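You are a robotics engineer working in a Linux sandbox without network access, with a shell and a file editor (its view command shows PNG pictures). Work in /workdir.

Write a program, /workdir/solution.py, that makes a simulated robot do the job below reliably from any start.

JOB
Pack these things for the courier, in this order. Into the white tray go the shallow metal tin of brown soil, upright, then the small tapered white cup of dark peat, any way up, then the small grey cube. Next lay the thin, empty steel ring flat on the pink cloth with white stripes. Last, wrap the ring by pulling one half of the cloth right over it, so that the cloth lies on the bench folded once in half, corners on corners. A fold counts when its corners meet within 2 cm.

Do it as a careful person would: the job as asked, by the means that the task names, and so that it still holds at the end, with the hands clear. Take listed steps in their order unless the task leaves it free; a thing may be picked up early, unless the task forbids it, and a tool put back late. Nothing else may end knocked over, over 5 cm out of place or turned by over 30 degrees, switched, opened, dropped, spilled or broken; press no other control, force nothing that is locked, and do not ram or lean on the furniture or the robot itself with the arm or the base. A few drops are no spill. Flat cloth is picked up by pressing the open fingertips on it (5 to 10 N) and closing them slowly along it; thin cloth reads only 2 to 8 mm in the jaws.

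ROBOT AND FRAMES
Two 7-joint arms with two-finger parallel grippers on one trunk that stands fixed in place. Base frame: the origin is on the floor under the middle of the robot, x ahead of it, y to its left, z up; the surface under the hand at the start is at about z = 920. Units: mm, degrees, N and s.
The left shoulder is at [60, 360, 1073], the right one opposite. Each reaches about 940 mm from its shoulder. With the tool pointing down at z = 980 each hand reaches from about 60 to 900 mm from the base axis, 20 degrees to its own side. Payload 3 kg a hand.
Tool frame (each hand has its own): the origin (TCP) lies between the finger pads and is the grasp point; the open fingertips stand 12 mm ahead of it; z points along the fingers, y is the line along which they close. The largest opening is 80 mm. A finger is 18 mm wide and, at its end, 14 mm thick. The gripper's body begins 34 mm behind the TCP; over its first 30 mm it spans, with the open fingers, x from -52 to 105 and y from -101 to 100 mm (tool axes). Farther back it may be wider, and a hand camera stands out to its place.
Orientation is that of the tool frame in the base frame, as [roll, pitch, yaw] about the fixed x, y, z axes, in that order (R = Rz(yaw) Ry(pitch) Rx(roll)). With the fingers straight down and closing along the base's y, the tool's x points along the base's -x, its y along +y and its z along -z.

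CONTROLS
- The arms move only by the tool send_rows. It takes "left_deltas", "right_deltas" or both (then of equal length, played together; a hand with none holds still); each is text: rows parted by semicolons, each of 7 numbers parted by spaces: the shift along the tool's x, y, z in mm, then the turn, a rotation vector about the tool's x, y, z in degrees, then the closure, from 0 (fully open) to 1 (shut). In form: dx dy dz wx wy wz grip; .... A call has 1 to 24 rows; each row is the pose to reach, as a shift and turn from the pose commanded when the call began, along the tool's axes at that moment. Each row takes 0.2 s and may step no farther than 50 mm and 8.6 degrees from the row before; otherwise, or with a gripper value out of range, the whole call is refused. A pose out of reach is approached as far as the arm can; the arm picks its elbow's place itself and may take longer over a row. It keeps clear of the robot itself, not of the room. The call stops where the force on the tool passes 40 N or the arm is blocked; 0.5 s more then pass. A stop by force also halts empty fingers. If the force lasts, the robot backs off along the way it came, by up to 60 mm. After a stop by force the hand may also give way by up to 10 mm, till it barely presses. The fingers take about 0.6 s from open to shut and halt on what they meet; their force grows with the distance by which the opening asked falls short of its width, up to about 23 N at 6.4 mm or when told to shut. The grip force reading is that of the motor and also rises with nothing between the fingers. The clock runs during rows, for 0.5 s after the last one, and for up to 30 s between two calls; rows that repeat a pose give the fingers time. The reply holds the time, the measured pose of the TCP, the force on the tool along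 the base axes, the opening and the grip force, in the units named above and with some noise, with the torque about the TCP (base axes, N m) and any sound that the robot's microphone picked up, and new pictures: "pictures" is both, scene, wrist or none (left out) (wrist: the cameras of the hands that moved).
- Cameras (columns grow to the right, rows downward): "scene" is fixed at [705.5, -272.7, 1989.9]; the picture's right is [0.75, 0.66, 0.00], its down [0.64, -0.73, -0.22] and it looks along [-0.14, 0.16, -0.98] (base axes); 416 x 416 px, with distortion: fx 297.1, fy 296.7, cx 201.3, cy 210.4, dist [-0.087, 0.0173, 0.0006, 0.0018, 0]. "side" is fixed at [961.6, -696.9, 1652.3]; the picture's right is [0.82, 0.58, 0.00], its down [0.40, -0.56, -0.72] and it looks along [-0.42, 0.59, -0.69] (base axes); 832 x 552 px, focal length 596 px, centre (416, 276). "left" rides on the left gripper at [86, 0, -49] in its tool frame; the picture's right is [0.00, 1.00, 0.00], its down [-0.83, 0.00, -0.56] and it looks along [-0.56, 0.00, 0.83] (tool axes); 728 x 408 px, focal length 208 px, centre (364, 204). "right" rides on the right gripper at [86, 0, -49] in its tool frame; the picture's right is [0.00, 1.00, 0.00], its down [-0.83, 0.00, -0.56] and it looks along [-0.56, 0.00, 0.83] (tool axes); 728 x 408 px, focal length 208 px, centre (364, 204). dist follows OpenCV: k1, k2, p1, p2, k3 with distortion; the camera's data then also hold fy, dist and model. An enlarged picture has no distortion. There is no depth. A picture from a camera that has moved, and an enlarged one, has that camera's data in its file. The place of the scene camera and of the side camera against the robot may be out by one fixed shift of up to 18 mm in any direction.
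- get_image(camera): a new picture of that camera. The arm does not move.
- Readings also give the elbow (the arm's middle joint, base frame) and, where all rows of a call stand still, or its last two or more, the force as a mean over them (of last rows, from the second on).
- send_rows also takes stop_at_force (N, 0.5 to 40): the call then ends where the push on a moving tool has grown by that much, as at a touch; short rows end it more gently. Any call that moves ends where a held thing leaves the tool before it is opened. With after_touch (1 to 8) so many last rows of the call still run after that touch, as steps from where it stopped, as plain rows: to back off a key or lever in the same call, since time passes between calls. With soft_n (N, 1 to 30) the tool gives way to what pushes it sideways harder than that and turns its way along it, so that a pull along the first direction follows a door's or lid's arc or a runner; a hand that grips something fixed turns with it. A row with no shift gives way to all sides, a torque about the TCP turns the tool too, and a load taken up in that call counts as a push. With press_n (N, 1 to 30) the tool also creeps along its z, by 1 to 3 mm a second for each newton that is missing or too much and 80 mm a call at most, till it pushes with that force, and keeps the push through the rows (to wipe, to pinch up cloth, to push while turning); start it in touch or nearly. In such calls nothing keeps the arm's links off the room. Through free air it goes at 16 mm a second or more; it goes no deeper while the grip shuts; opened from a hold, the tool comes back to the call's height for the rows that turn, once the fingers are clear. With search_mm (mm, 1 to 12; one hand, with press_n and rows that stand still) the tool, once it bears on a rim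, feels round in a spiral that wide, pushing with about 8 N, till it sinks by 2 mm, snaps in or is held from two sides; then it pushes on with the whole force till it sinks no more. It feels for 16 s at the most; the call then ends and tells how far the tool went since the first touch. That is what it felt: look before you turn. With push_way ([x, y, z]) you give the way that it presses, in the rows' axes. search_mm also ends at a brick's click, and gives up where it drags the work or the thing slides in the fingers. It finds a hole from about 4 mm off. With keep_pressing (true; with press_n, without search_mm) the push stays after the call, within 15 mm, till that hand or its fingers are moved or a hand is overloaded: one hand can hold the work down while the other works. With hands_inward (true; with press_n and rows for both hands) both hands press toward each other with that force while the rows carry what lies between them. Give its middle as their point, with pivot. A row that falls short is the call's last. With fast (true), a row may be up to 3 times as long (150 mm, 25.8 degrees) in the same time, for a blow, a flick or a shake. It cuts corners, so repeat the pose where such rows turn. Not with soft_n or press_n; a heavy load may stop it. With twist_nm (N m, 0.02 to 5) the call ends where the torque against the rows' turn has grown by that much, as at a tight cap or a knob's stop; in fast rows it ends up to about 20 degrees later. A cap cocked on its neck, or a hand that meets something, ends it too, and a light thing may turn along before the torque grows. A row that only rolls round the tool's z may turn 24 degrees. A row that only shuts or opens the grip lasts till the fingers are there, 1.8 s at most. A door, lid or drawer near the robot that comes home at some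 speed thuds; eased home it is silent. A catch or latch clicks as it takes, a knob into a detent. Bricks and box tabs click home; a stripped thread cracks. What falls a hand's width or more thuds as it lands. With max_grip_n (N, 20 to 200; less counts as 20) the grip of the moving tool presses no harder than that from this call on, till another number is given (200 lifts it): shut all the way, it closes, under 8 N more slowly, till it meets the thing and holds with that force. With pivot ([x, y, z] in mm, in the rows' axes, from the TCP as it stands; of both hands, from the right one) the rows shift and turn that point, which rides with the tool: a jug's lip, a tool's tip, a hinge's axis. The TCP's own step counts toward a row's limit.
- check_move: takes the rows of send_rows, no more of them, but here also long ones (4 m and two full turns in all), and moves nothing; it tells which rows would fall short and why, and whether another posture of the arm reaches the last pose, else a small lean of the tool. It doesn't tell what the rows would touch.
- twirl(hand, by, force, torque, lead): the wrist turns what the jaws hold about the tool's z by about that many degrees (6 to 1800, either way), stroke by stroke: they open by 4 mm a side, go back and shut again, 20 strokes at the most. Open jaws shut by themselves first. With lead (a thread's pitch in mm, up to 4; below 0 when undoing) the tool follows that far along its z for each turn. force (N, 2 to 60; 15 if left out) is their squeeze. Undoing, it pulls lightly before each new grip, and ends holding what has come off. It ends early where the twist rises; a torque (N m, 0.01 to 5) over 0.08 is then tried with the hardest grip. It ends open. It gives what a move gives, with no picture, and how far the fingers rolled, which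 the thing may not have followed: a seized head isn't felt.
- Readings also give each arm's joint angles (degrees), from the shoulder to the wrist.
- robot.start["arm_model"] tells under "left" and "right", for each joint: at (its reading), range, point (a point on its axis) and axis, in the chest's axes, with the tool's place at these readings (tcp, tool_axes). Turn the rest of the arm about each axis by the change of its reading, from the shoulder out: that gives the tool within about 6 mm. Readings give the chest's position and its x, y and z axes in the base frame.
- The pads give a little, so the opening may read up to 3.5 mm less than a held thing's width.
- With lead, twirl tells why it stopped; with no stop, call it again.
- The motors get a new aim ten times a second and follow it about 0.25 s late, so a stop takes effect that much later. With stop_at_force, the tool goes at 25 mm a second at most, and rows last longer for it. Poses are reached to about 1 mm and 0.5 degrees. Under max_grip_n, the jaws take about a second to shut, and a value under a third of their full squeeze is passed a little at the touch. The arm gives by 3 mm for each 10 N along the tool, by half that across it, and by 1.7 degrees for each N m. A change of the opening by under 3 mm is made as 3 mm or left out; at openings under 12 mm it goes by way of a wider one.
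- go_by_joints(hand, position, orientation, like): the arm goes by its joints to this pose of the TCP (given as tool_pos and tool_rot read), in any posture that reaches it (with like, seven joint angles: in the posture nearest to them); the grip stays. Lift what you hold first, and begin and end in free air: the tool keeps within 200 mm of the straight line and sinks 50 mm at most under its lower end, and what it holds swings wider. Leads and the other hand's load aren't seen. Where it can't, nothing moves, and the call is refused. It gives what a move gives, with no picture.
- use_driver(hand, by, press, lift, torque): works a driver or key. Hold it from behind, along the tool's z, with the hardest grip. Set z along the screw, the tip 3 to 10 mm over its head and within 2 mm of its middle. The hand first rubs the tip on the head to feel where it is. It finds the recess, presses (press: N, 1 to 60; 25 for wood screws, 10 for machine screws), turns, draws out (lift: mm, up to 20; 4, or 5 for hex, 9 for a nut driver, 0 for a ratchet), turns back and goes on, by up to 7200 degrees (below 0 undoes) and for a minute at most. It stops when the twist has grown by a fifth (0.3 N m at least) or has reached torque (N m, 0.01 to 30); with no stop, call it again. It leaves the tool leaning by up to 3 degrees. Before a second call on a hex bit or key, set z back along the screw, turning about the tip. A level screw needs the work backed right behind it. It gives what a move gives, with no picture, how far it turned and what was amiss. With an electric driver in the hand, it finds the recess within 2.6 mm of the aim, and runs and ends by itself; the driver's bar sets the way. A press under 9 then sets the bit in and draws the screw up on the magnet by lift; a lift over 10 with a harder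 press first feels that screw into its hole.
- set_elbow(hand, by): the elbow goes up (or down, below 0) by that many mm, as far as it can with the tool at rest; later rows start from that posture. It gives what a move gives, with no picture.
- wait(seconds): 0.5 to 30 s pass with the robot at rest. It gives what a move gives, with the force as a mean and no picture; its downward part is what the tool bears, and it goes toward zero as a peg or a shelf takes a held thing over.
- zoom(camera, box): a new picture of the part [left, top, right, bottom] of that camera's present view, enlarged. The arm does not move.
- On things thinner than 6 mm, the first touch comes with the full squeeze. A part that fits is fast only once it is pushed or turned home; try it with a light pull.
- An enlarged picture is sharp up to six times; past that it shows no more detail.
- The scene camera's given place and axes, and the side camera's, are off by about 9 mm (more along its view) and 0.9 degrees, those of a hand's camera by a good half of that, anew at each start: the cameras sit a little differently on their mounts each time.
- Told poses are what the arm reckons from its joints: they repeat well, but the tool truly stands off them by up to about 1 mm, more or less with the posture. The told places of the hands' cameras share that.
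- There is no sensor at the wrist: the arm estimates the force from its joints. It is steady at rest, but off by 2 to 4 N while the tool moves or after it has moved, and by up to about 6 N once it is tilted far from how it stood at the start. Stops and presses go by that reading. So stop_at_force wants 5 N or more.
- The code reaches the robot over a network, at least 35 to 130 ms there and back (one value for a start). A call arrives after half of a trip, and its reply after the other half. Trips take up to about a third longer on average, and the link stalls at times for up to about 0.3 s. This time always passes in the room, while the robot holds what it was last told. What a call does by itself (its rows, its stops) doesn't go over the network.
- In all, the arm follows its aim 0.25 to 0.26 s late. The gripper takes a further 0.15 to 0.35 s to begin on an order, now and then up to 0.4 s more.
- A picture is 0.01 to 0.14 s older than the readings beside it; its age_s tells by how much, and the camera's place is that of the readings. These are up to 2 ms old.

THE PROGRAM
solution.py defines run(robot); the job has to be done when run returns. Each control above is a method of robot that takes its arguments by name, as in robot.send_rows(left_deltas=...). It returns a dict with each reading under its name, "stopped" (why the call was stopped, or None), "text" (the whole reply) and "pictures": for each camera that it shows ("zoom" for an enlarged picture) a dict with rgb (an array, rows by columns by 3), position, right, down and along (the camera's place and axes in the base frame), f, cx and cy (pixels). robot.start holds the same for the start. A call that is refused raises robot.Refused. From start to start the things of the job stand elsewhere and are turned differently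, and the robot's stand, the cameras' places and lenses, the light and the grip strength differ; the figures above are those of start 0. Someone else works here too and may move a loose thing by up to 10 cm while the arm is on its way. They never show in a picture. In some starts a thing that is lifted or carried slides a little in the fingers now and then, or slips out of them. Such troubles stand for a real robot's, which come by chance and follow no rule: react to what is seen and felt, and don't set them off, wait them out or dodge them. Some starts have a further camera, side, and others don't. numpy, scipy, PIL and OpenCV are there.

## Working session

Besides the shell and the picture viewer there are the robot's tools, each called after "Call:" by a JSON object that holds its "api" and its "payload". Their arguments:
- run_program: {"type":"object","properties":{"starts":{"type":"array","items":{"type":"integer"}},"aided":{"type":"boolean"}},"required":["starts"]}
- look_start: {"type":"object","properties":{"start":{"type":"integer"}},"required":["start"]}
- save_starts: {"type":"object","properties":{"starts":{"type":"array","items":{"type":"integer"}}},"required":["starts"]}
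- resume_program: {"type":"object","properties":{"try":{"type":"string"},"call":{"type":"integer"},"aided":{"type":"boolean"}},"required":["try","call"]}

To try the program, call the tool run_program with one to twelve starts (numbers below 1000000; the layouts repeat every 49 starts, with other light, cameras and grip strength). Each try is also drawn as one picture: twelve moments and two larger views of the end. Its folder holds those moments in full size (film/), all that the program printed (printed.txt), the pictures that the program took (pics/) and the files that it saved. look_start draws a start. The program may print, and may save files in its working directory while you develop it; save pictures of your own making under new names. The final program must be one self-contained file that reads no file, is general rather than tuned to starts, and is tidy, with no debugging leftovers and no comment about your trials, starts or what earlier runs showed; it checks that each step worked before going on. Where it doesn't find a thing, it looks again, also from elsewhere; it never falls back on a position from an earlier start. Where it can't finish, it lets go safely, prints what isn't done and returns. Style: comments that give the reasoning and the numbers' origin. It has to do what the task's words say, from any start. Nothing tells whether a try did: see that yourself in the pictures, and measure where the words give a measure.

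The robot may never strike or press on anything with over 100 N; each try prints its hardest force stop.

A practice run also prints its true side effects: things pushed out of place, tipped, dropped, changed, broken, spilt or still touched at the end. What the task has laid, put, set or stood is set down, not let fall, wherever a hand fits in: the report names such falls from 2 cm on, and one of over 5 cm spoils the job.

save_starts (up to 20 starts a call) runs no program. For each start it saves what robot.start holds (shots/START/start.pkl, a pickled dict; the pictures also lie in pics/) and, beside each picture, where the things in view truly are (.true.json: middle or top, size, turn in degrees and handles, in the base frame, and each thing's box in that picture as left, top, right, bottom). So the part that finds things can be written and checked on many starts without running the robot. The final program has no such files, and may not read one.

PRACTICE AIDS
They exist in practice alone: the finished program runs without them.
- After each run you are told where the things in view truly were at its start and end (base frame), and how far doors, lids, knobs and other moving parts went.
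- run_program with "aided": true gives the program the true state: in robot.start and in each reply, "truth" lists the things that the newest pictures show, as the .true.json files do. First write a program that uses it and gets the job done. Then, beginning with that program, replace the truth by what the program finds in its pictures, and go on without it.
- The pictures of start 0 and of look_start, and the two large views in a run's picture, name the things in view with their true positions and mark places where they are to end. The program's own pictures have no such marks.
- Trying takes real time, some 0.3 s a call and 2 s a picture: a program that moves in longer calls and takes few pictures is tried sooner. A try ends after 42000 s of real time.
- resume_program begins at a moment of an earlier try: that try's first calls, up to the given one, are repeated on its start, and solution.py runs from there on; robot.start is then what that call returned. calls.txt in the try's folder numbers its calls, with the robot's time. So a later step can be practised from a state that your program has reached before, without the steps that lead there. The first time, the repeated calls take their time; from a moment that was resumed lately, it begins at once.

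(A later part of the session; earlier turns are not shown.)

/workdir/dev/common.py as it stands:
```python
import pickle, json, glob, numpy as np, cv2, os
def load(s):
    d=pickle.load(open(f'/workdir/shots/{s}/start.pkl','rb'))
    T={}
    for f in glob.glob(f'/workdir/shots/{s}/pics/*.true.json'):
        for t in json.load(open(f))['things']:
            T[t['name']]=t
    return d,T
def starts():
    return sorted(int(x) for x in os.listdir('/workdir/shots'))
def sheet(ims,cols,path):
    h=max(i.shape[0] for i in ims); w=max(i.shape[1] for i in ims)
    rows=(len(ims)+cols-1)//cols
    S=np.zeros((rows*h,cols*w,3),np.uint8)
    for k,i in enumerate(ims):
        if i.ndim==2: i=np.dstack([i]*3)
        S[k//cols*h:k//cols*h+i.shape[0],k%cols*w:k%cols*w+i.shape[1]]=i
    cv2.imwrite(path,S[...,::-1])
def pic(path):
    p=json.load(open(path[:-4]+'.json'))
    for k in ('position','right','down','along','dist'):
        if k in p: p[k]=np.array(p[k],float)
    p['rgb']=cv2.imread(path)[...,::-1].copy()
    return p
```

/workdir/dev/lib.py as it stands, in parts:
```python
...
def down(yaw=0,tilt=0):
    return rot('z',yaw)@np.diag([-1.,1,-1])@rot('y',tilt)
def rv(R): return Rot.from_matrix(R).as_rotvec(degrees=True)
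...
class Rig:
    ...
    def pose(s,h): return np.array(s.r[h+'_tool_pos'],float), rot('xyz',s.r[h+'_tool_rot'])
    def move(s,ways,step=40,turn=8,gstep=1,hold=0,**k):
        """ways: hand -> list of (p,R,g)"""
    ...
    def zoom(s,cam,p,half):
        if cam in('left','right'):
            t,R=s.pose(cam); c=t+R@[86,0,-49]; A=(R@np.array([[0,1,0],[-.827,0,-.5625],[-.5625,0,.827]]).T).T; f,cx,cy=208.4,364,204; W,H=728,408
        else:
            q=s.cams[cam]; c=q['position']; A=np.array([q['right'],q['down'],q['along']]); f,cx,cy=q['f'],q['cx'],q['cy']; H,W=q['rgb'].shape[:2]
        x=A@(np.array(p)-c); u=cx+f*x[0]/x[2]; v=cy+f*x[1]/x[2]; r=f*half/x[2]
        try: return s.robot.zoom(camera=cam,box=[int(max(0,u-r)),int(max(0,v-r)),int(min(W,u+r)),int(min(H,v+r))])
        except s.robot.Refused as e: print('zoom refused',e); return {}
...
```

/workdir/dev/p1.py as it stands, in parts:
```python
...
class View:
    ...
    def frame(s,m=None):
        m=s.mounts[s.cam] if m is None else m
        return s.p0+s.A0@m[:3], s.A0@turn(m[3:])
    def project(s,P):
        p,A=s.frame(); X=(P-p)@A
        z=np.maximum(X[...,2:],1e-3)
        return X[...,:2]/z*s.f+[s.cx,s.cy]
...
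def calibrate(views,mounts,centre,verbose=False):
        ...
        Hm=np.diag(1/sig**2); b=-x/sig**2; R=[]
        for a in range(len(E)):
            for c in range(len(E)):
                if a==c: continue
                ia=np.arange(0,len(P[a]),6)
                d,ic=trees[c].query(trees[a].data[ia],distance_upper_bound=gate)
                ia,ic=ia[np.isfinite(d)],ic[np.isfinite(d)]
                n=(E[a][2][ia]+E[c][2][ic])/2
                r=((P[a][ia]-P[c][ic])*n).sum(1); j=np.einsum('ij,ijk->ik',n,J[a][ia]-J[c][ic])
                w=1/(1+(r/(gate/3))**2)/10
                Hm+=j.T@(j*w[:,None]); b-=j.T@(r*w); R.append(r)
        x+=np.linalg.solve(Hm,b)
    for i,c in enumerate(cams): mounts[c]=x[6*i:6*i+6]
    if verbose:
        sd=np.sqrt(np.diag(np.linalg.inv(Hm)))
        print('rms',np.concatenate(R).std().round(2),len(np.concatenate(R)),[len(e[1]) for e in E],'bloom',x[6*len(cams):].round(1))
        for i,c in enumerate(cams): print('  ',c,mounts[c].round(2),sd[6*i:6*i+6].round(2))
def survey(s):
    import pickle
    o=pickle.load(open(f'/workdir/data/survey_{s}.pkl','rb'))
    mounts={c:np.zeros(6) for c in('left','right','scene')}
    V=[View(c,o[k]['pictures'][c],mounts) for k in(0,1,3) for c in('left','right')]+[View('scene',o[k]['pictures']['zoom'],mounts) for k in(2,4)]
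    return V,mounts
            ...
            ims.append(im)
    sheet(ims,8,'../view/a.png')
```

View /workdir/view/a.png

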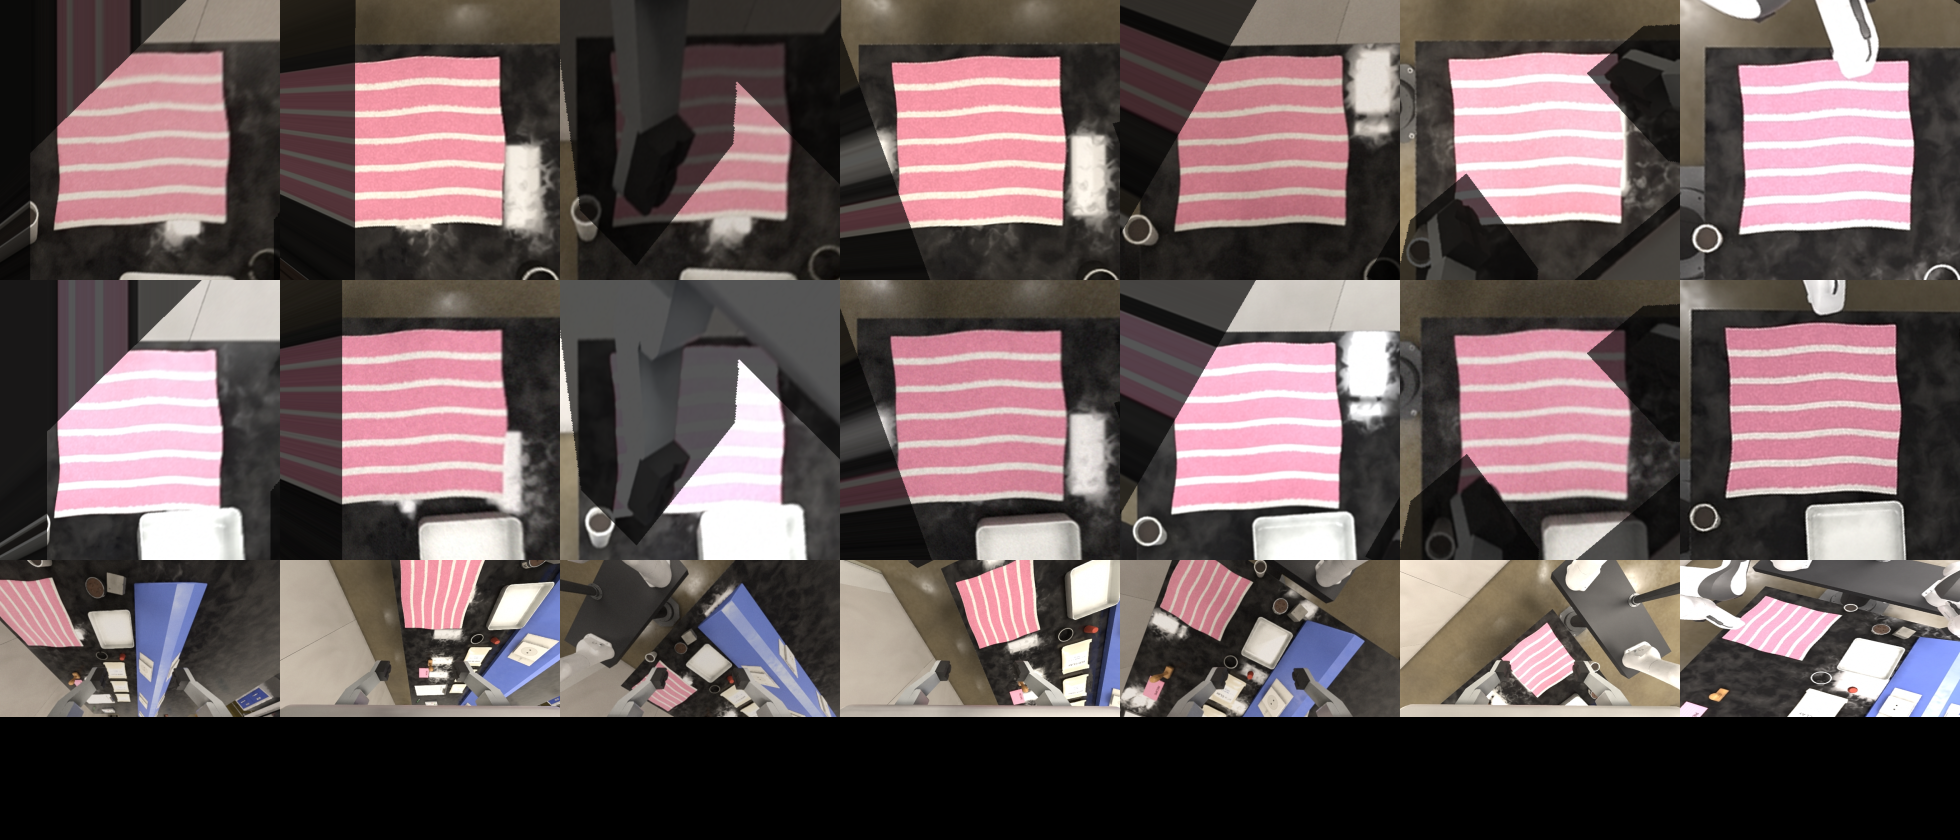

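```bash
cd /workdir
cat > solution.py <<'E'
import sys; sys.path.insert(0,'/workdir/dev')
from lib import *
import contextlib, pickle
def run(robot):
    with open('log.txt','w') as f, contextlib.redirect_stdout(f):
        g=Rig(robot); g.cams=robot.start['pictures']
        out=[dict(robot.start)]
        def mv(L,R,**k):
            return dict(g.move({h:[(np.array(q[:3],float),down(q[3],q[4]),0)] for h,q in (('left',L),('right',R)) if q},step=48,turn=8.4,hold=1,**k))
        for L,R in [((510,60,1260,-90,25),(520,-420,1260,20,15)),((390,370,1270,-10,12),(510,-200,1260,90,25))]:
            out.append(mv(L,R,pictures='wrist'))
            out.append(dict(g.zoom('scene',[600,50,920],450)))
        pickle.dump(out,open('survey.pkl','wb'))
        H=[]
        mv((500,200,1060,0,0),(500,-100,1142,90,-55))
        H.append((g.r,g.zoom('right',[500,200,1140],130)))
        mv((500,200,1060,-90,0),None)
        H.append((g.r,g.zoom('right',[500,200,1140],130)))
        pickle.dump([(dict(a),dict(b)) for a,b in H],open('hand.pkl','wb'))
        mv((330,300,1120,0,0),(330,-480,1220,45,10))
        mv((325,503,1100,-6,-10),None)
        print(g.r['text'])
        p0,R0=g.pose('left')
        for x,t in ((331,0),(325,-10),(331,-15),(331,-20),(331,-30)):
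            rows=';'.join(' '.join('%.2f'%v for v in [*(R0.T@(np.array([x,503,z])-p0)),*rv(R0.T@down(-6,t)),0]) for z in (1100,1060,1020,990,955))
            print(x,t,robot.check_move(left_deltas=rows)['text'])
        mv((300,503,1000,-6,-15),None)
        print(g.r['text'])
        robot.get_image(camera='side')
E
```

```text
(no output)
```

Call:
{"api": "run_program", "payload": {"starts": [34], "aided": true}}

```text
start 34: the program ran to its end; ended at 20 s after 17 calls; force stops 0; side effects: none; picture: runs/007_start34/film.png
truly, at the start (base frame, mm): wet soil tin middle [330.0, 265.0, 934.0], turned -75.0 degrees; sample tray middle [535.0, 146.0, 935.0], turned -83.0 degrees; peat crucible middle [322.0, 100.0, 940.0], turned -177.0 degrees; test mortar cube middle [341.0, 503.0, 945.0], turned 84.0 degrees; specimen ring middle [732.0, 19.0, 930.0], turned 86.0 degrees; dish cloth middle [511.0, -121.0, 921.0], its own corners [[355.0, 37.0, 921.0], [353.0, -265.0, 921.0], [657.0, -274.0, 921.0], [659.0, 29.0, 921.0]], 100% lying open; island right side top [600.0, -50.0, 920.0], turned -90.0 degrees; rubber bung middle [713.0, 240.0, 934.0], turned -90.0 degrees; rubber stamp middle [930.0, -120.0, 959.0], turned 0.0 degrees
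truly, at the end (base frame, mm): wet soil tin middle [330.0, 265.0, 934.0], turned -75.0 degrees; sample tray middle [535.0, 146.0, 935.0], turned -83.0 degrees; peat crucible middle [322.0, 100.0, 940.0], turned -177.0 degrees; test mortar cube middle [341.0, 503.0, 945.0], turned 84.0 degrees; specimen ring middle [732.0, 19.0, 930.0], turned 86.0 degrees; dish cloth middle [511.0, -121.0, 921.0], its own corners [[355.0, 37.0, 921.0], [353.0, -265.0, 921.0], [657.0, -274.0, 921.0], [659.0, 29.0, 921.0]], 100% lying open; island right side top [600.0, -50.0, 920.0], turned -90.0 degrees
```

```bash
cd /workdir; cp runs/007*/survey.pkl data/survey_34b.pkl; cp runs/007*/hand.pkl data/; grep -v '^right\|^chest\|force\|torque' runs/007*/log.txt | cut -c1-260; cd dev; python3 - <<'E'
from common import *
from p1 import *
import glob
V,m=survey('34b'); calibrate(V,m,[511,-121],True)
ims=[]
for r,z in pickle.load(open('../data/hand.pkl','rb')):
    v=View('right',z['pictures']['zoom'],m); t=np.array(r['left_tool_pos']); R=Rotation.from_euler('xyz',r['left_tool_rot'],degrees=True).as_matrix()
    ax=0 if abs(R[0,0])>.5 else 1
    a,b=np.meshgrid(np.arange(-130,130,1/3),np.arange(-210,25,1/3))
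    uv=v.project(t+a[...,None]*R[:,ax]+b[...,None]*R[:,2]).astype(np.float32)
    im=cv2.remap(v.rgb,uv[...,0],uv[...,1],cv2.INTER_CUBIC)
    print(ax,R.T@(v.frame()[0]-t))
    for x in range(-120,121,20):
        cv2.line(im,((x+130)*3,0),((x+130)*3,704),(0,255,0) if x else (255,0,0),1); cv2.putText(im,str(x),((x+130)*3+2,12),0,.4,(255,255,0))
    for y in range(-200,21,20):
        cv2.line(im,(0,(y+210)*3),(780,(y+210)*3),(0,255,0) if y else (255,0,0),1); cv2.putText(im,str(y),(0,(y+210)*3-2),0,.4,(255,255,0))
    ims.append(im)
ims+=[V[2].rgb,V[5].rgb]
sheet(ims,2,'../view/a.png')
E
```

```text
t=3.4 None [] ('left', [509.6, 59.9, 1259.8], [-2.7, -1.1, 1.0], 79.9, 0.0) ('right', [520.0, -419.7, 1260.1], [0.7, -0.1, -0.2], 79.9, 0.1)
t=6.5 None [] ('left', [389.0, 369.6, 1269.3], [-2.8, 0.6, -0.4], 79.9, 0.0) ('right', [509.1, -199.9, 1260.1], [0.9, 0.4, 0.0], 79.9, 0.0)
t=9.6 None [] ('left', [500.2, 200.0, 1059.8], [-2.6, -0.4, 1.9], 79.9, 0.1) ('right', [500.7, -100.1, 1141.8], [-3.4, 0.2, -0.1], 79.9, 0.1)
t=12.8 None [] ('left', [500.2, 200.1, 1060.7], [-1.8, -1.1, 1.0], 79.9, 0.1)
t=15.9 None [] ('left', [329.3, 300.2, 1119.3], [-1.1, -0.5, 0.3], 79.9, 0.0) ('right', [328.2, -480.0, 1218.0], [0.1, -0.3, 0.5], 79.9, 0.1)
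t=17.8 None [] ('left', [325.0, 502.4, 1099.2], [-2.0, -0.6, 0.5], 79.9, 0.1)
clock: 17.8
left_tool_pos: [325.0, 502.4, 1099.2]
left_tool_rot: [-179.9, 10.1, 173.9]
left_grip_width: 79.9
left_joint angles: [-15.2, -55.6, -14.4, 161.0, -7.3, 65.0, -27.9]
left_elbow: [-153.1, 322.9, 1318.0]
left joints allow a turn about the tool's z of: [230.0, -210.0]
331 0 every row is in reach
325 -10 every row is in reach
331 -15 every row is in reach
331 -20 every row is in reach
331 -30 left hand would fall short: row 4, 5 (row 4: joint 2, 4 at its end (1 is at the shoulder); short by 21.0 mm and 0.0 degrees; another posture of the arm reaches the last pose)
t=20.2 None [] ('left', [300.2, 503.3, 1000.2], [-2.9, 0.7, 2.1], 79.9, 0.0)
clock: 20.2
left_tool_pos: [300.2, 503.3, 1000.2]
left_tool_rot: [180.0, 15.1, 174.2]
left_grip_width: 79.9
left_joint angles: [10.4, -82.1, -56.7, 173.8, -56.0, 70.4, -0.6]
left_elbow: [-228.9, 483.2, 1160.9]
left joints allow a turn about the tool's z of: [90.0, -120.0]
rms 0.55 20827 [3133, 3099, 3647, 3661, 3364, 4085, 2028, 3269] bloom [ 0.  -0.2  0.1 -0.1  0.8 -0.2 -0.3 -0.2]
   left [ 6.47  1.9  -4.96  0.17  0.16  0.31] [0.19 0.24 0.16 0.02 0.01 0.02]
   right [-0.71  3.64 -4.04 -0.   -0.28 -0.01] [0.2  0.25 0.18 0.03 0.02 0.02]
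   scene [  5.31 -10.91  -9.24   0.69  -0.3   -0.1 ] [5.33 4.45 1.94 0.22 0.27 0.06]
0 [  -2.79546801 -393.27535615  -43.49438048]
1 [-3.93207782e+02 -1.00009518e-01 -4.33829916e+01]
```

View /workdir/view/a.png

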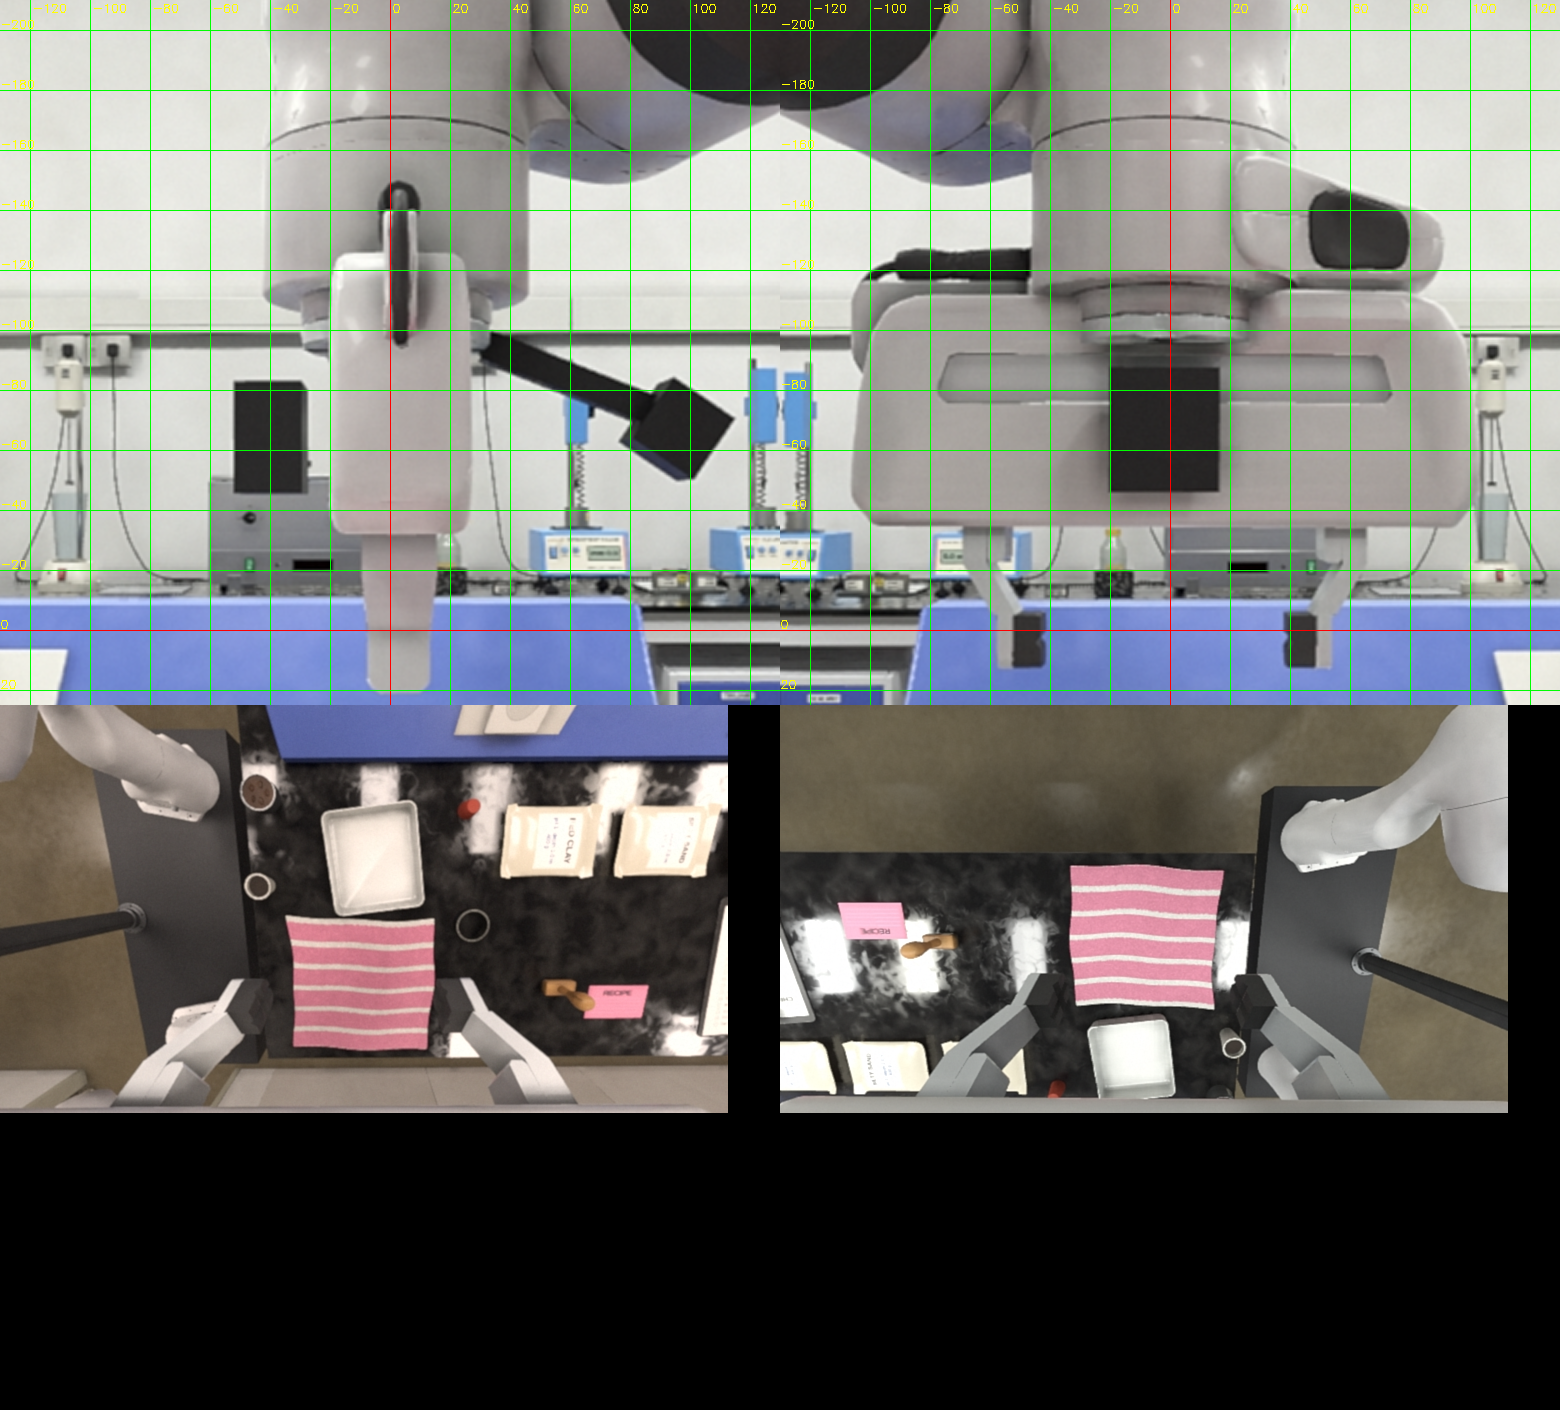

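```bash
cd /workdir
cat > dev/a_base.py <<'E'
"""Pack the tin, the cup and the cube into the tray, then wrap the ring in the cloth.

How it goes about it:
  1. Both hands look at the cloth from several sides. The pictures have to agree, which
     gives the true mounting of each camera; after that, places are good to about 1 mm.
  2. A thing is found by the outline of its top, in pictures redrawn as plans at that height.
  3. Grips, places and ways are chosen by the room that they leave round a model of the hand.
  4. Each step is looked at or felt before and after, and is done again if it went wrong.

Units are mm, degrees and N, in the base frame. A pose is [x, y, z, yaw, tilt]: yaw 0 has the
hand's camera on the robot's side, and a tilt above 0 raises the camera's side of the hand.
"""
import itertools
from dataclasses import dataclass, replace

import cv2
import numpy as np
from scipy.optimize import least_squares
from scipy.spatial import cKDTree
from scipy.spatial.transform import Rotation

BENCH = 920.0  # height of the bench, from the job sheet
CLOTH_TOP = BENCH + 2  # the cloth and the tray's floor are each about 2 mm thick
HANDS = ("left", "right")
SIDE = {"left": 1, "right": -1}
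# A square that holds all that the hands can reach in front of the robot.
AREA_MIDDLE, AREA_HALF = np.array([600.0, 0.0]), 620


class Trouble(Exception):
    """A step went wrong; the caller looks again and tries anew."""


# ---------------------------------------------------------------- geometry

def heading(angle):
    """The level unit vector, or vectors, at this angle from the base's x."""
    angle = np.radians(angle)
    return np.stack([np.cos(angle), np.sin(angle)], -1)


def bearing(vector):
    return np.degrees(np.arctan2(vector[..., 1], vector[..., 0]))


def wrap(angle, period=360):
    return (angle + period / 2) % period - period / 2


def norm(vectors):
    return np.sqrt((vectors * vectors).sum(-1))


def spin(angle):
    """Columns: the level axes of a frame that is turned by this angle."""
    return np.stack([heading(angle), heading(angle + 90)], -1)


def grid(*values):
    """All combinations of these values, one to a row."""
    return np.array(list(itertools.product(*values)), float)


def axes(poses):
    """The tool's axes, as columns, at one pose or many."""
    yaw, tilt = np.radians(poses[..., 3]), np.radians(poses[..., 4])
    cy, sy, ct, st = np.cos(yaw), np.sin(yaw), np.cos(tilt), np.sin(tilt)
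    return np.stack([np.stack([-cy * ct, -sy * ct, st], -1),
                     np.stack([-sy, cy, 0 * cy], -1),
                     np.stack([-cy * st, -sy * st, -ct], -1)], -1)


def carried(points, poses):
    """Where points of the tool frame are at one pose or many."""
    return points @ np.swapaxes(axes(poses), -1, -2) + poses[..., None, :3]


def at_height(pose, z):
    return np.r_[pose[:2], z, pose[3:5]]


def block(x, y, z, pitch=12):
    """Points on the faces of a box with these ranges."""
    ranges = np.sort([x, y, z], 1)
    points = grid(*(np.linspace(a, b, int(np.ceil((b - a) / pitch)) + 1) for a, b in ranges))
    return points[((points == ranges[:, 0]) | (points == ranges[:, 1])).any(1)]


def drum(radius, heights):
    """Points on a cylinder round the z axis."""
    rim = radius * heading(np.arange(0, 360, 22.5))
    return np.vstack([np.c_[rim, np.full(len(rim), z)] for z in heights])


# The hand's parts in its tool frame. The job sheet gives only the box round them all, too
# coarse beside the rail; these sizes are read from pictures of one hand taken by the other.
BODY = [block((-22, 22), (-102, 102), (-34, -112), 22),  # housing
        block((-53, -30), (-18, 18), (-44, -83), 20),  # box on its back
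        block((76, 114), (-16, 16), (-46, -88), 22),  # camera, with 4 mm for its mounting
        block((-30, 30), (20, 90), (-115, -155), 40),  # button head
        drum(45, (-110, -140, -170, -210))]  # wrist


def fingers(opening):
    """The two fingers: 15 mm thick at the pad, flaring to 27 mm at the root."""
    section = np.array([(0, 12), (15, 12), (0, 3), (15, 3), (0, -6), (16, -6), (21, -14),
                        (27, -22), (15, -22), (27, -34), (15, -34)], float)
    return [np.array([(x, side * (opening / 2 + y), z) for x in (-9.5, 0, 9.5) for y, z in section])
            for side in (-1, 1)]


def hand_points(opening):
    return np.vstack(fingers(opening) + BODY)


# ---------------------------------------------------------------- the things

@dataclass(frozen=True)
class Kind:
    """A thing's shape: an upright prism on a rectangle with round corners (or a circle)."""
    name: str
    half: tuple  # half of its length and width
    corner: float  # radius of the corners
    height: float
    rim: float  # how far inside the outline the middle of its bright rim runs
    period: float  # the turn after which it looks the same; 0 if round
    grip: float = 0  # height of the grip above its foot


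# Sizes as measured on the things. The grips keep the fingertips (12 mm below the grip) off
# the bench and lie above the middle, so that the thing hangs steadily.
TIN = Kind("tin", (30, 30), 30, 28, 0.5, 0, 19)
CUP = Kind("cup", (23, 23), 23, 40, 1.8, 0, 29)
CUBE = Kind("cube", (25, 25), 0, 50, 0, 90, 32)
RING = Kind("ring", (32, 32), 32, 20, 1.0, 0, 16)
TRAY = Kind("tray", (95, 85), 14, 30, 0.5, 180)
TRAY_WALL = 8  # the tray's wall leans, and takes this much of its floor


@dataclass
class Thing:
    kind: Kind
    xy: np.ndarray
    yaw: float = 0.0
    foot: float = BENCH
    score: float = 0.0  # how well it matched the pictures, 0 to 1

    def beside(self, points):
        """Level distance of points from the outline; below 0 inside."""
        kind = self.kind
        q = abs((points[..., :2] - self.xy) @ spin(self.yaw)) - np.subtract(kind.half, kind.corner)
        return norm(np.maximum(q, 0)) + np.minimum(q.max(-1), 0) - kind.corner

    def gap(self, points):
        """Distance of points from the thing; of the tray, from its wall."""
        side = self.beside(points)
        if self.kind is TRAY:
            side = abs(side + TRAY_WALL / 2) - TRAY_WALL / 2
        return corner_gap(side, points[..., 2] - self.foot - self.kind.height)

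    def outline(self, inset=0.0, pitch=1.0):
        """Points along the outline, from the thing's middle, and the angles of their normals."""
        core, radius = np.subtract(self.kind.half, self.kind.corner), self.kind.corner - inset
        corners = core * [(1, 1), (-1, 1), (-1, -1), (1, -1)]
        points, normals = [], []
        for i in range(4):
            bend = 90 * i + np.linspace(0, 90, int(radius * np.pi / 2 / pitch), endpoint=False)
            a, b = corners[[i, (i + 1) % 4]] + radius * heading(90 * i + 90)
            side = np.linspace(a, b, int(norm(b - a) / pitch), endpoint=False)
            points += [corners[i] + radius * heading(bend), side]
            normals += [bend, np.full(len(side), 90 * i + 90)]
        return np.vstack(points) @ spin(self.yaw).T, np.concatenate(normals) + self.yaw

    def points(self):
        """Points on its side, from foot to top."""
        rim = self.xy + self.outline(pitch=10)[0]
        return np.vstack([np.c_[rim, np.full(len(rim), self.foot + z)]
                          for z in np.linspace(0, self.kind.height, 3)])


def corner_gap(side, above):
    """Distance from a prism, given the distances beside it and above its top."""
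    return np.where((side > 0) & (above > 0), np.hypot(side, above), np.maximum(side, above))


@dataclass
class Rail:
    """The blue socket rail: a long prism with sloping sides, cut off square at its near end."""
    xy: np.ndarray  # middle of the near end
    yaw: float  # the way it runs from there
    # Its section, by triangulation: half widths at the foot and the top, and the height.
    FOOT, TOP, HEIGHT = 125.0, 22.0, 130.0

    def gap(self, points):
        q = (points[..., :2] - self.xy) @ spin(self.yaw)
        z, run = points[..., 2] - BENCH, self.FOOT - self.TOP
        slope = ((abs(q[..., 1]) - self.FOOT) * self.HEIGHT + z * run) / np.hypot(self.HEIGHT, run)
        return corner_gap(-q[..., 0], np.maximum(slope, z - self.HEIGHT))
E
cat > dev/b_see.py <<'E'


# ---------------------------------------------------------------- pictures

class Camera:
    """What is learnt about one camera: its colour cast, and how it truly sits on its mount."""

    def __init__(self, rgb, shift, turn):
        # Most of the room is black, grey or white, so near-neutral pixels show the cast.
        pixels = rgb.reshape(-1, 3)[::7].astype(float)
        high, low = pixels.max(1), pixels.min(1)
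        neutral = pixels[(high > 20) & (high < 250) & (high - low < 0.25 * high)]
        self.cast = np.median(neutral / neutral.mean(1, keepdims=True), 0)
        self.mount = np.zeros(6)  # shift and turn against the told pose, in the camera's axes
        self.doubt = np.repeat([shift, turn], 3)  # how large these are likely to be


class View:
    """One picture, with the pixels marked that the robot's own parts don't hide."""

    def __init__(self, camera, picture, parts):
        self.camera = camera
        rgb = picture["rgb"]
        # A clipped pixel has lost its cast already.
        balanced = np.where(rgb.min(2, keepdims=True) > 250, 255, rgb / camera.cast)
        self.rgb = balanced.clip(0, 255).astype(np.uint8)
        # The told centre counts from the picture's corner, OpenCV from the first pixel's middle.
        self.lens = np.array([[picture["f"], 0, picture["cx"] - 0.5],
                              [0, picture["f"], picture["cy"] - 0.5], [0, 0, 1]])
        self.told = (np.array(picture["position"], float),
                     np.array([picture["right"], picture["down"], picture["along"]], float).T)
        self.parts = parts
        self.mask()

    def frame(self, mount=None):
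        """The camera's true place and axes."""
        mount = self.camera.mount if mount is None else mount
        place, told = self.told
        return place + told @ mount[:3], told @ Rotation.from_rotvec(mount[3:], degrees=True).as_matrix()

    def mask(self):
        place, frame = self.frame()
        hidden = np.zeros(self.rgb.shape[:2], np.uint8)
        for part in self.parts:
            q = (part - place) @ frame @ self.lens.T
            q = q[q[:, 2] > 10]
            if len(q) > 2 and norm(part.mean(0) - place) > 40:  # not the camera's own case
                cv2.fillConvexPoly(hidden, cv2.convexHull((q[:, :2] / q[:, 2:]).astype(np.int32)), 1)
        hidden[[0, -1]] = hidden[:, [0, -1]] = 1
        self.open = 1 - cv2.dilate(hidden, np.ones((7, 7), np.uint8))

    def sharpness(self, point):
        """Pixels to the millimetre, roughly, on a level face at this point."""
        way = self.frame()[0] - point
        return self.lens[0, 0] / norm(way) * np.sqrt(max(way[2], 0) / norm(way))

    def plan(self, sheet):
        """The picture redrawn on the sheet, and which of the sheet's cells it shows."""
        place, frame = self.frame()
        warp = self.lens @ frame.T @ np.c_[sheet.cell * np.eye(3)[:, :2], sheet.origin - place]
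        size, back = (sheet.count, sheet.count), cv2.WARP_INVERSE_MAP
        rgb = self.rgb
        crowding = self.sharpness(np.r_[sheet.middle, sheet.z]) * sheet.cell
        if crowding > 1.5:  # several pixels to a cell: thin rims would break up
            rgb = cv2.GaussianBlur(rgb, (0, 0), 0.4 * crowding)
        image = cv2.warpPerspective(rgb, warp, size, flags=back | cv2.INTER_CUBIC,
                                    borderMode=cv2.BORDER_REPLICATE)
        shown = cv2.warpPerspective(self.open, warp, size, flags=back | cv2.INTER_NEAREST) > 0
        cells = np.arange(sheet.count)
        return image, shown & (warp[2, 0] * cells + warp[2, 1] * cells[:, None] + warp[2, 2] > 0)


class Sheet:
    """A level square of cells at height z; columns run along x, rows along y."""

    def __init__(self, middle, half, z, cell):
        self.middle, self.z, self.cell = np.array(middle[:2], float), z, cell
        self.count = 2 * int(half / cell) + 1
        self.origin = np.r_[self.middle - self.count // 2 * cell, z]

    def place(self, cells):
        """Places of cells that are given as (column, row)."""
        return self.origin[:2] + np.asarray(cells) * self.cell

    def places(self, mask):
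        return self.place(np.argwhere(mask)[:, ::-1])

    def disc(self, width):
        cells = 2 * int(width / self.cell / 2) + 1
        return cv2.getStructuringElement(cv2.MORPH_ELLIPSE, (cells, cells))

    def grown(self, mask, by):
        return cv2.dilate(mask.astype(np.uint8), self.disc(2 * by)) > 0

    def shrunk(self, mask, by):
        return ~self.grown(~mask, by)


def largest(mask):
    count, labels, stats, _ = cv2.connectedComponentsWithStats(mask.astype(np.uint8))
    return labels == 1 + stats[1:, cv2.CC_STAT_AREA].argmax() if count > 1 else mask


class Colours:
    """Colour classes of a balanced picture. They go by ratios, as the exposure varies widely.

    red and blue are the excesses over green, as shares of the red channel. Measured: the cloth
    has 0.2 to 0.4 and about 0.1, the soil 0.14 to 0.24 and about -0.1, the peat under 0.12.
    """

    def __init__(self, image):
        r, g, b = image.astype(np.float32).transpose(2, 0, 1)
        red, blue = (r - g) / (r + 5), (b - g) / (r + 5)
        self.grey = (r + g + b) / 3
        self.pink = (red > 0.1) & (blue > 0.03) & (blue < 1.3 * red) & (r > 80)
        self.brown = (red > 0.115) & (red < 0.33) & (blue < -0.03) & (r > 35)
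        self.blue = (b > 1.2 * r) & (b > 1.1 * g) & (b > 50)
        self.neutral = (abs(red) < 0.1) & (abs(blue + 0.01) < 0.1)
        self.warm = (r > 1.5 * b) & (red > 0.18) & (r > 90)  # wood and red rubber

    def inside(self, kind):
        """Where the picture has the colour of what lies within this kind's top outline."""
        if kind is TIN:
            return self.brown
        if kind is CUP:
            return (self.grey < 135) & ~self.blue & ~self.warm
        if kind is RING:  # empty: it shows the bench or the cloth
            return ~self.brown & ~self.blue
        return self.neutral & (self.grey > (70 if kind is CUBE else 120))


def blur(image, sigma):
    return cv2.GaussianBlur(image, (0, 0), sigma)


def slopes(image):
    return cv2.Sobel(image, -1, 1, 0, scale=1 / 8), cv2.Sobel(image, -1, 0, 1, scale=1 / 8)


# ---------------------------------------------------------------- calibration

def cloth_edges(view, middle):
    """Edges on and round the cloth: their rays, their normals, and which are its outline."""
    sheet = Sheet(middle, 260, CLOTH_TOP, 1.0)
    image, shown = view.plan(sheet)
    pink = sheet.shrunk(Colours(image).pink & shown, 4)
    green = blur(image[..., 1].astype(np.float32), 1.6)  # tells pink from both white and black
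    gx, gy = slopes(green)
    # Edges of at least 2.5 to 5 grey levels a millimetre; the weave has less.
    edges = cv2.Canny((64 * gx).astype(np.int16), (64 * gy).astype(np.int16), 160, 320, L2gradient=True)
    edges = (edges > 0) & sheet.grown(pink, 15) & sheet.shrunk(shown, 4)
    if edges.sum() < 300 or not pink.any():
        return None
    normals = np.c_[gx[edges], gy[edges]]
    outer = cv2.erode(green, sheet.disc(11))[edges] < 0.6 * np.median(green[pink])
    place, frame = view.frame()
    points = np.c_[sheet.places(edges), np.full(len(normals), sheet.z)]
    return (points - place) @ frame, normals / norm(normals)[:, None], outer


def calibrate(views, middle):
    """Set the cameras' mounts so that the cloth's edges fall together in all views.

    Returns the share of the edges that then have a partner within 3 mm in each other view.
    """
    cameras = list({id(view.camera): view.camera for view in views}.values())
    seen = [(view, *edges) for view in views if (edges := cloth_edges(view, middle))]
    if len(seen) < 4:
        return 0.0
    # One more unknown for each view: how far bright parts bloom into dark ones.
    doubt = np.concatenate([camera.doubt for camera in cameras] + [np.ones(len(seen))])
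    x = np.zeros(len(doubt))

    def landing(view, rays, mount):
        place, frame = view.frame(mount)
        way = rays @ frame.T
        return place[:2] + way[:, :2] * (CLOTH_TOP - place[2]) / way[:, 2:]

    for gate in (70, 50, 35, 25, 16, 10, 6, 4, 3, 3):
        sets = []
        for k, (view, rays, normals, outer) in enumerate(seen):
            if gate > 20:  # the stripes repeat every 60 mm: leave them out till the fit is near
                rays, normals = rays[outer], normals[outer]
            first, bloom = 6 * cameras.index(view.camera), 6 * len(cameras) + k
            mount = x[first:first + 6]
            points = landing(view, rays, mount)
            rates = np.zeros((len(points), 2, len(x)))
            for i, step in enumerate(np.eye(6) * 0.01):
                rates[..., first + i] = (landing(view, rays, mount + step) - points) / 0.01
            rates[..., bloom] = normals
            points += x[bloom] * normals
            sets.append((points, normals, rates, cKDTree(np.c_[points, 2 * gate * normals])))
        matrix, pull, shares = np.diag(doubt ** -2.0), -x / doubt ** 2, []
        for (pa, na, ra, ta), (pb, nb, rb, tb) in itertools.permutations(sets, 2):
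            far, b = tb.query(ta.data[::6], distance_upper_bound=gate)
            a, b = 6 * np.flatnonzero(np.isfinite(far)), b[np.isfinite(far)]
            normals = (na[a] + nb[b]) / 2
            misses = ((pa[a] - pb[b]) * normals).sum(1)
            rates = np.einsum("ij,ijk->ik", normals, ra[a] - rb[b])
            weights = 1 / (gate ** 2 + 9 * misses ** 2)
            matrix += rates.T @ (rates * weights[:, None])
            pull -= rates.T @ (misses * weights)
            shares.append(6 * len(a) / max(1, min(len(pa), len(pb))))
        x += np.linalg.solve(matrix, pull)
    for i, camera in enumerate(cameras):
        camera.mount = x[6 * i:6 * i + 6]
    for view in views:
        view.mask()
    return float(np.mean(shares))


# ---------------------------------------------------------------- finding things

def edge_field(grey, cell):
    """Edge directions as (cos, sin) of the doubled angle, of length near 1 on any clear edge.

    Doubling makes both flanks of a thin rim count alike, on a dark bench as in a glare.
    """
    gx, gy = slopes(blur(np.log(grey + 25), 0.7))
    size = np.hypot(gx, gy) + 1e-6
    width = max(0.7, 1.3 / cell)
    field = blur(np.dstack([(gx * gx - gy * gy) / size, 2 * gx * gy / size]), width)
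    peak = cv2.dilate(blur(size, width), np.ones((2 * int(2 * width) + 1,) * 2, np.uint8))
    return field / (peak + 0.012 * cell)[..., None]  # 1.2 % a millimetre is grain, not an edge


def match(kind, views, middle, reach, cell, yaws, foot):
    """How well the kind's top fits at each place within reach: sheet, scores and best yaws."""
    margin = int(np.hypot(*kind.half) / cell) + 3
    sheet = Sheet(middle, reach + margin * cell, foot + kind.height, cell)
    # Each view counts by its sharpness; beyond 1.5 pixels to the mm there is no more to gain.
    weights = [min(view.sharpness(np.r_[sheet.middle, sheet.z]), 1.5) ** 2 for view in views]
    if reach > 200:  # no view is the best all over the bench
        weights = np.ones(len(views))
    sums = np.zeros((sheet.count, sheet.count, 4), np.float32)
    for view, weight in zip(views, weights):
        image, shown = view.plan(sheet)
        if shown.any():
            colours = Colours(image)
            shown &= ~sheet.shrunk(colours.blue, 3 + cell)  # the rail hides what is behind it
            layers = [edge_field(colours.grey, cell), colours.inside(kind), shown]
            sums += np.float32(weight) * shown[..., None] * np.dstack(layers)
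    means = sums / (sums[..., 3:] + 0.05 * max(weights) + 1e-9)
    size = 2 * margin + 1
    cells = (np.indices((size, size)).T - margin) * cell
    scores = []
    for yaw in yaws:
        model = Thing(kind, np.zeros(2), yaw)
        points, normals = model.outline(kind.rim, cell / 2)
        line = np.zeros((2, size, size), np.float32)
        column, row = np.round(points / cell + margin).astype(int).T
        for layer, values in zip(line, heading(2 * normals).T):
            np.add.at(layer, (row, column), values / len(points))
        core = (model.beside(cells) < -8).astype(np.float32)
        edge, colour = (sum(cv2.matchTemplate(means[..., i].copy(), kernel, cv2.TM_CCORR) for i, kernel in pairs)
                        for pairs in (enumerate(line), [(2, core / core.sum())]))
        # Half of the inside in the right colour is enough: the tray may have things in it.
        scores.append(edge * np.minimum(colour / (0.5 if kind is TRAY else 0.7), 1))
    origin = sheet.place([margin, margin])
    return origin, np.max(scores, 0), np.asarray(yaws)[np.argmax(scores, 0)]


def spot(kind, views, middle, reach, foot=BENCH):
    """The best match for a kind within reach of a place: a coarse search, then a fine one."""
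    cell = 3.0 if kind is TRAY else 2.0
    step = np.degrees(1.6 * cell / np.hypot(*kind.half))  # moves the corners by 1.6 cells
    origin, scores, yaws = match(kind, views, middle, reach, cell, np.arange(0, kind.period or 1, step), foot)
    peaks = np.argwhere((scores == cv2.dilate(scores, np.ones((11, 11), np.uint8))) & (scores > 0.5 * scores.max()))
    best = Thing(kind, np.array(middle[:2], float))
    for row, column in sorted(peaks, key=lambda peak: -scores[tuple(peak)])[:4]:
        near = yaws[row, column] + step * np.linspace(-1, 1, 9) if kind.period else [0.0]
        corner, fine, fine_yaws = match(kind, views, origin + cell * np.array([column, row]), 5, 0.7, near, foot)
        if fine.max() > best.score:
            top = np.argwhere(fine > 0.95 * fine.max()).mean(0)
            best = Thing(kind, corner + 0.7 * top[::-1], fine_yaws.flat[fine.argmax()], foot, float(fine.max()))
    return best


def agreed(views, sheet, test):
    """For each cell: in how many views it passes the test, and how many show it."""
    passed, seen = np.zeros((2, sheet.count, sheet.count), int)
    for view in views:
        image, shown = view.plan(sheet)
        passed += test(Colours(image)) & shown
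        seen += shown
    return passed, seen


def find_rail(views):
    """Fit the rail so that the rays along the border of its blue just graze it."""
    sheet = Sheet(AREA_MIDDLE + [200, 0], AREA_HALF + 300, BENCH + 20, 6.0)
    passed, seen = agreed(views, sheet, lambda colours: colours.blue | (colours.grey > 170))
    blue = agreed(views, sheet, lambda colours: colours.blue)[0]
    # The sockets on it are white. The fit starts from the blue patch that all views agree on.
    patch = largest(sheet.shrunk((passed == seen) & (blue >= 2), 6))
    if patch.sum() * sheet.cell ** 2 < 200 * 200:
        return None
    places = sheet.places(patch)
    starts, ways = [], []
    for view in views:
        mask = largest(cv2.morphologyEx(Colours(view.rgb).blue.astype(np.uint8), cv2.MORPH_OPEN, np.ones((3, 3))))
        border = cv2.morphologyEx(mask.astype(np.uint8), cv2.MORPH_GRADIENT, np.ones((3, 3))) & view.open
        if mask.sum() > 2000:
            pixels = np.argwhere(border)[::8, ::-1]
            place, frame = view.frame()
            ways.append(np.c_[pixels, np.ones(len(pixels))] @ np.linalg.inv(view.lens).T @ frame.T)
            starts.append(np.tile(place, (len(pixels), 1)))
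    starts, ways = np.vstack(starts)[:, None], np.vstack(ways)[:, None]
    heights = BENCH + np.linspace(0, Rail.HEIGHT, 14)[:, None]
    rays = starts + ways * (heights - starts[..., 2:]) / ways[..., 2:]
    rays = rays[(ways[:, 0, 2] < 0) & (norm(rays[:, 0, :2]) < 1300)]

    def misses(x):
        return Rail(x[:2], x[2]).gap(rays).min(1).clip(-60, 60)

    def guess(yaw):
        along, across = ((places @ spin(yaw)).T)
        near_side = np.percentile(across, 1 if across.mean() > 0 else 99)
        return np.r_[spin(yaw) @ [np.percentile(along, 0.5), near_side + np.sign(across.mean()) * Rail.FOOT], yaw]

    x = min(map(guess, range(-90, 90, 4)), key=lambda x: np.minimum(abs(misses(x)), 25).sum())
    for scale in (10, 2):
        x = least_squares(misses, x, loss="cauchy", f_scale=scale, x_scale=[1, 1, 0.2]).x
    find_rail.rays = rays
    return Rail(x[:2], x[2])
E
cat > dev/t_see.py <<'E'
import sys,time
from common import *
exec(open('a_base.py').read()+open('b_see.py').read())
def parts(r):
    out=[]
    for h in HANDS:
        p=np.array(r[h+'_tool_pos']); R=Rotation.from_euler('xyz',r[h+'_tool_rot'],degrees=True).as_matrix()
        out+=[q@R.T+p for q in fingers(r[h+'_grip_width'])+BODY]
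    return out
def survey(s):
    o=pickle.load(open(f'/workdir/data/survey_{s}.pkl','rb'))
    C={c:Camera(o[0]['pictures'][c]['rgb'],*((20,1) if c=='scene' else (4,.5))) for c in('left','right','scene')}
    V=[View(C[c],o[k]['pictures'][c],parts(o[k])) for k in(0,1,3) for c in HANDS]+[View(C['scene'],o[k]['pictures']['zoom'],parts(o[k-1])) for k in(2,4)]
    return V,C
NAMES={TIN:'wet soil tin',CUP:'peat crucible',CUBE:'test mortar cube',RING:'specimen ring',TRAY:'sample tray'}
np.set_printoptions(precision=2,suppress=True,linewidth=160)
if __name__=='__main__':
    RR=[]
    for s in (0,5,6,16,28,32,34,'34b',39):
        V,C=survey(s); T=load(str(s).strip('b'))[1]
        t=time.time(); q=calibrate(V,T['dish cloth']['centre']); print(s,'calib %.2f %.1fs'%(q,time.time()-t),*[c.mount for c in C.values()])
        t=time.time(); line=''
        for k,n in NAMES.items():
            th=spot(k,V,AREA_MIDDLE,AREA_HALF); e=th.xy-T[n]['centre'][:2]
            line+=' %s %.2f (%.1f %.1f %.1f)'%(k.name,th.score,*e,wrap(th.yaw-T[n]['yaw'],k.period) if k.period else 0)
        print('  ',line,'%.1fs'%(time.time()-t))
        t=time.time(); r=find_rail(V[:6]); b=T['island right side']; E=spin(b['yaw']+90)
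        print('   rail',(r.xy-b['top'][:2])@E,round(r.yaw-b['yaw']-90,2),'%.1fs'%(time.time()-t))
        R=find_rail.rays.copy(); R[...,:2]=(R[...,:2]-b['top'][:2])@E; RR.append(R)
    pickle.dump(np.vstack(RR),open('../data/railrays.pkl','wb'))
E
cd dev; python3 t_see.py
```

```text
0 calib 0.83 0.4s [ 2.36  0.8  -6.68 -0.55 -0.2   0.21] [ 2.52  1.25  4.25 -0.2   0.37  0.13] [-9.29  9.89  1.92  0.16 -1.25 -1.31]Traceback (most recent call last):
  File "/workdir/dev/t_see.py", line 24, in <module>
    th=spot(k,V,AREA_MIDDLE,AREA_HALF); e=th.xy-T[n]['centre'][:2]
  File "<string>", line 465, in spot
  File "<string>", line 453, in match
  File "<string>", line 453, in <genexpr>
  File "<string>", line 453, in <genexpr>
cv2.error: OpenCV(4.12.0) /io/opencv/modules/imgproc/src/templmatch.cpp:1168: error: (-215:Assertion failed) (depth == CV_8U || depth == CV_32F) && type == _templ.type() && _img.dims() <= 2 in function 'matchTemplate'
```

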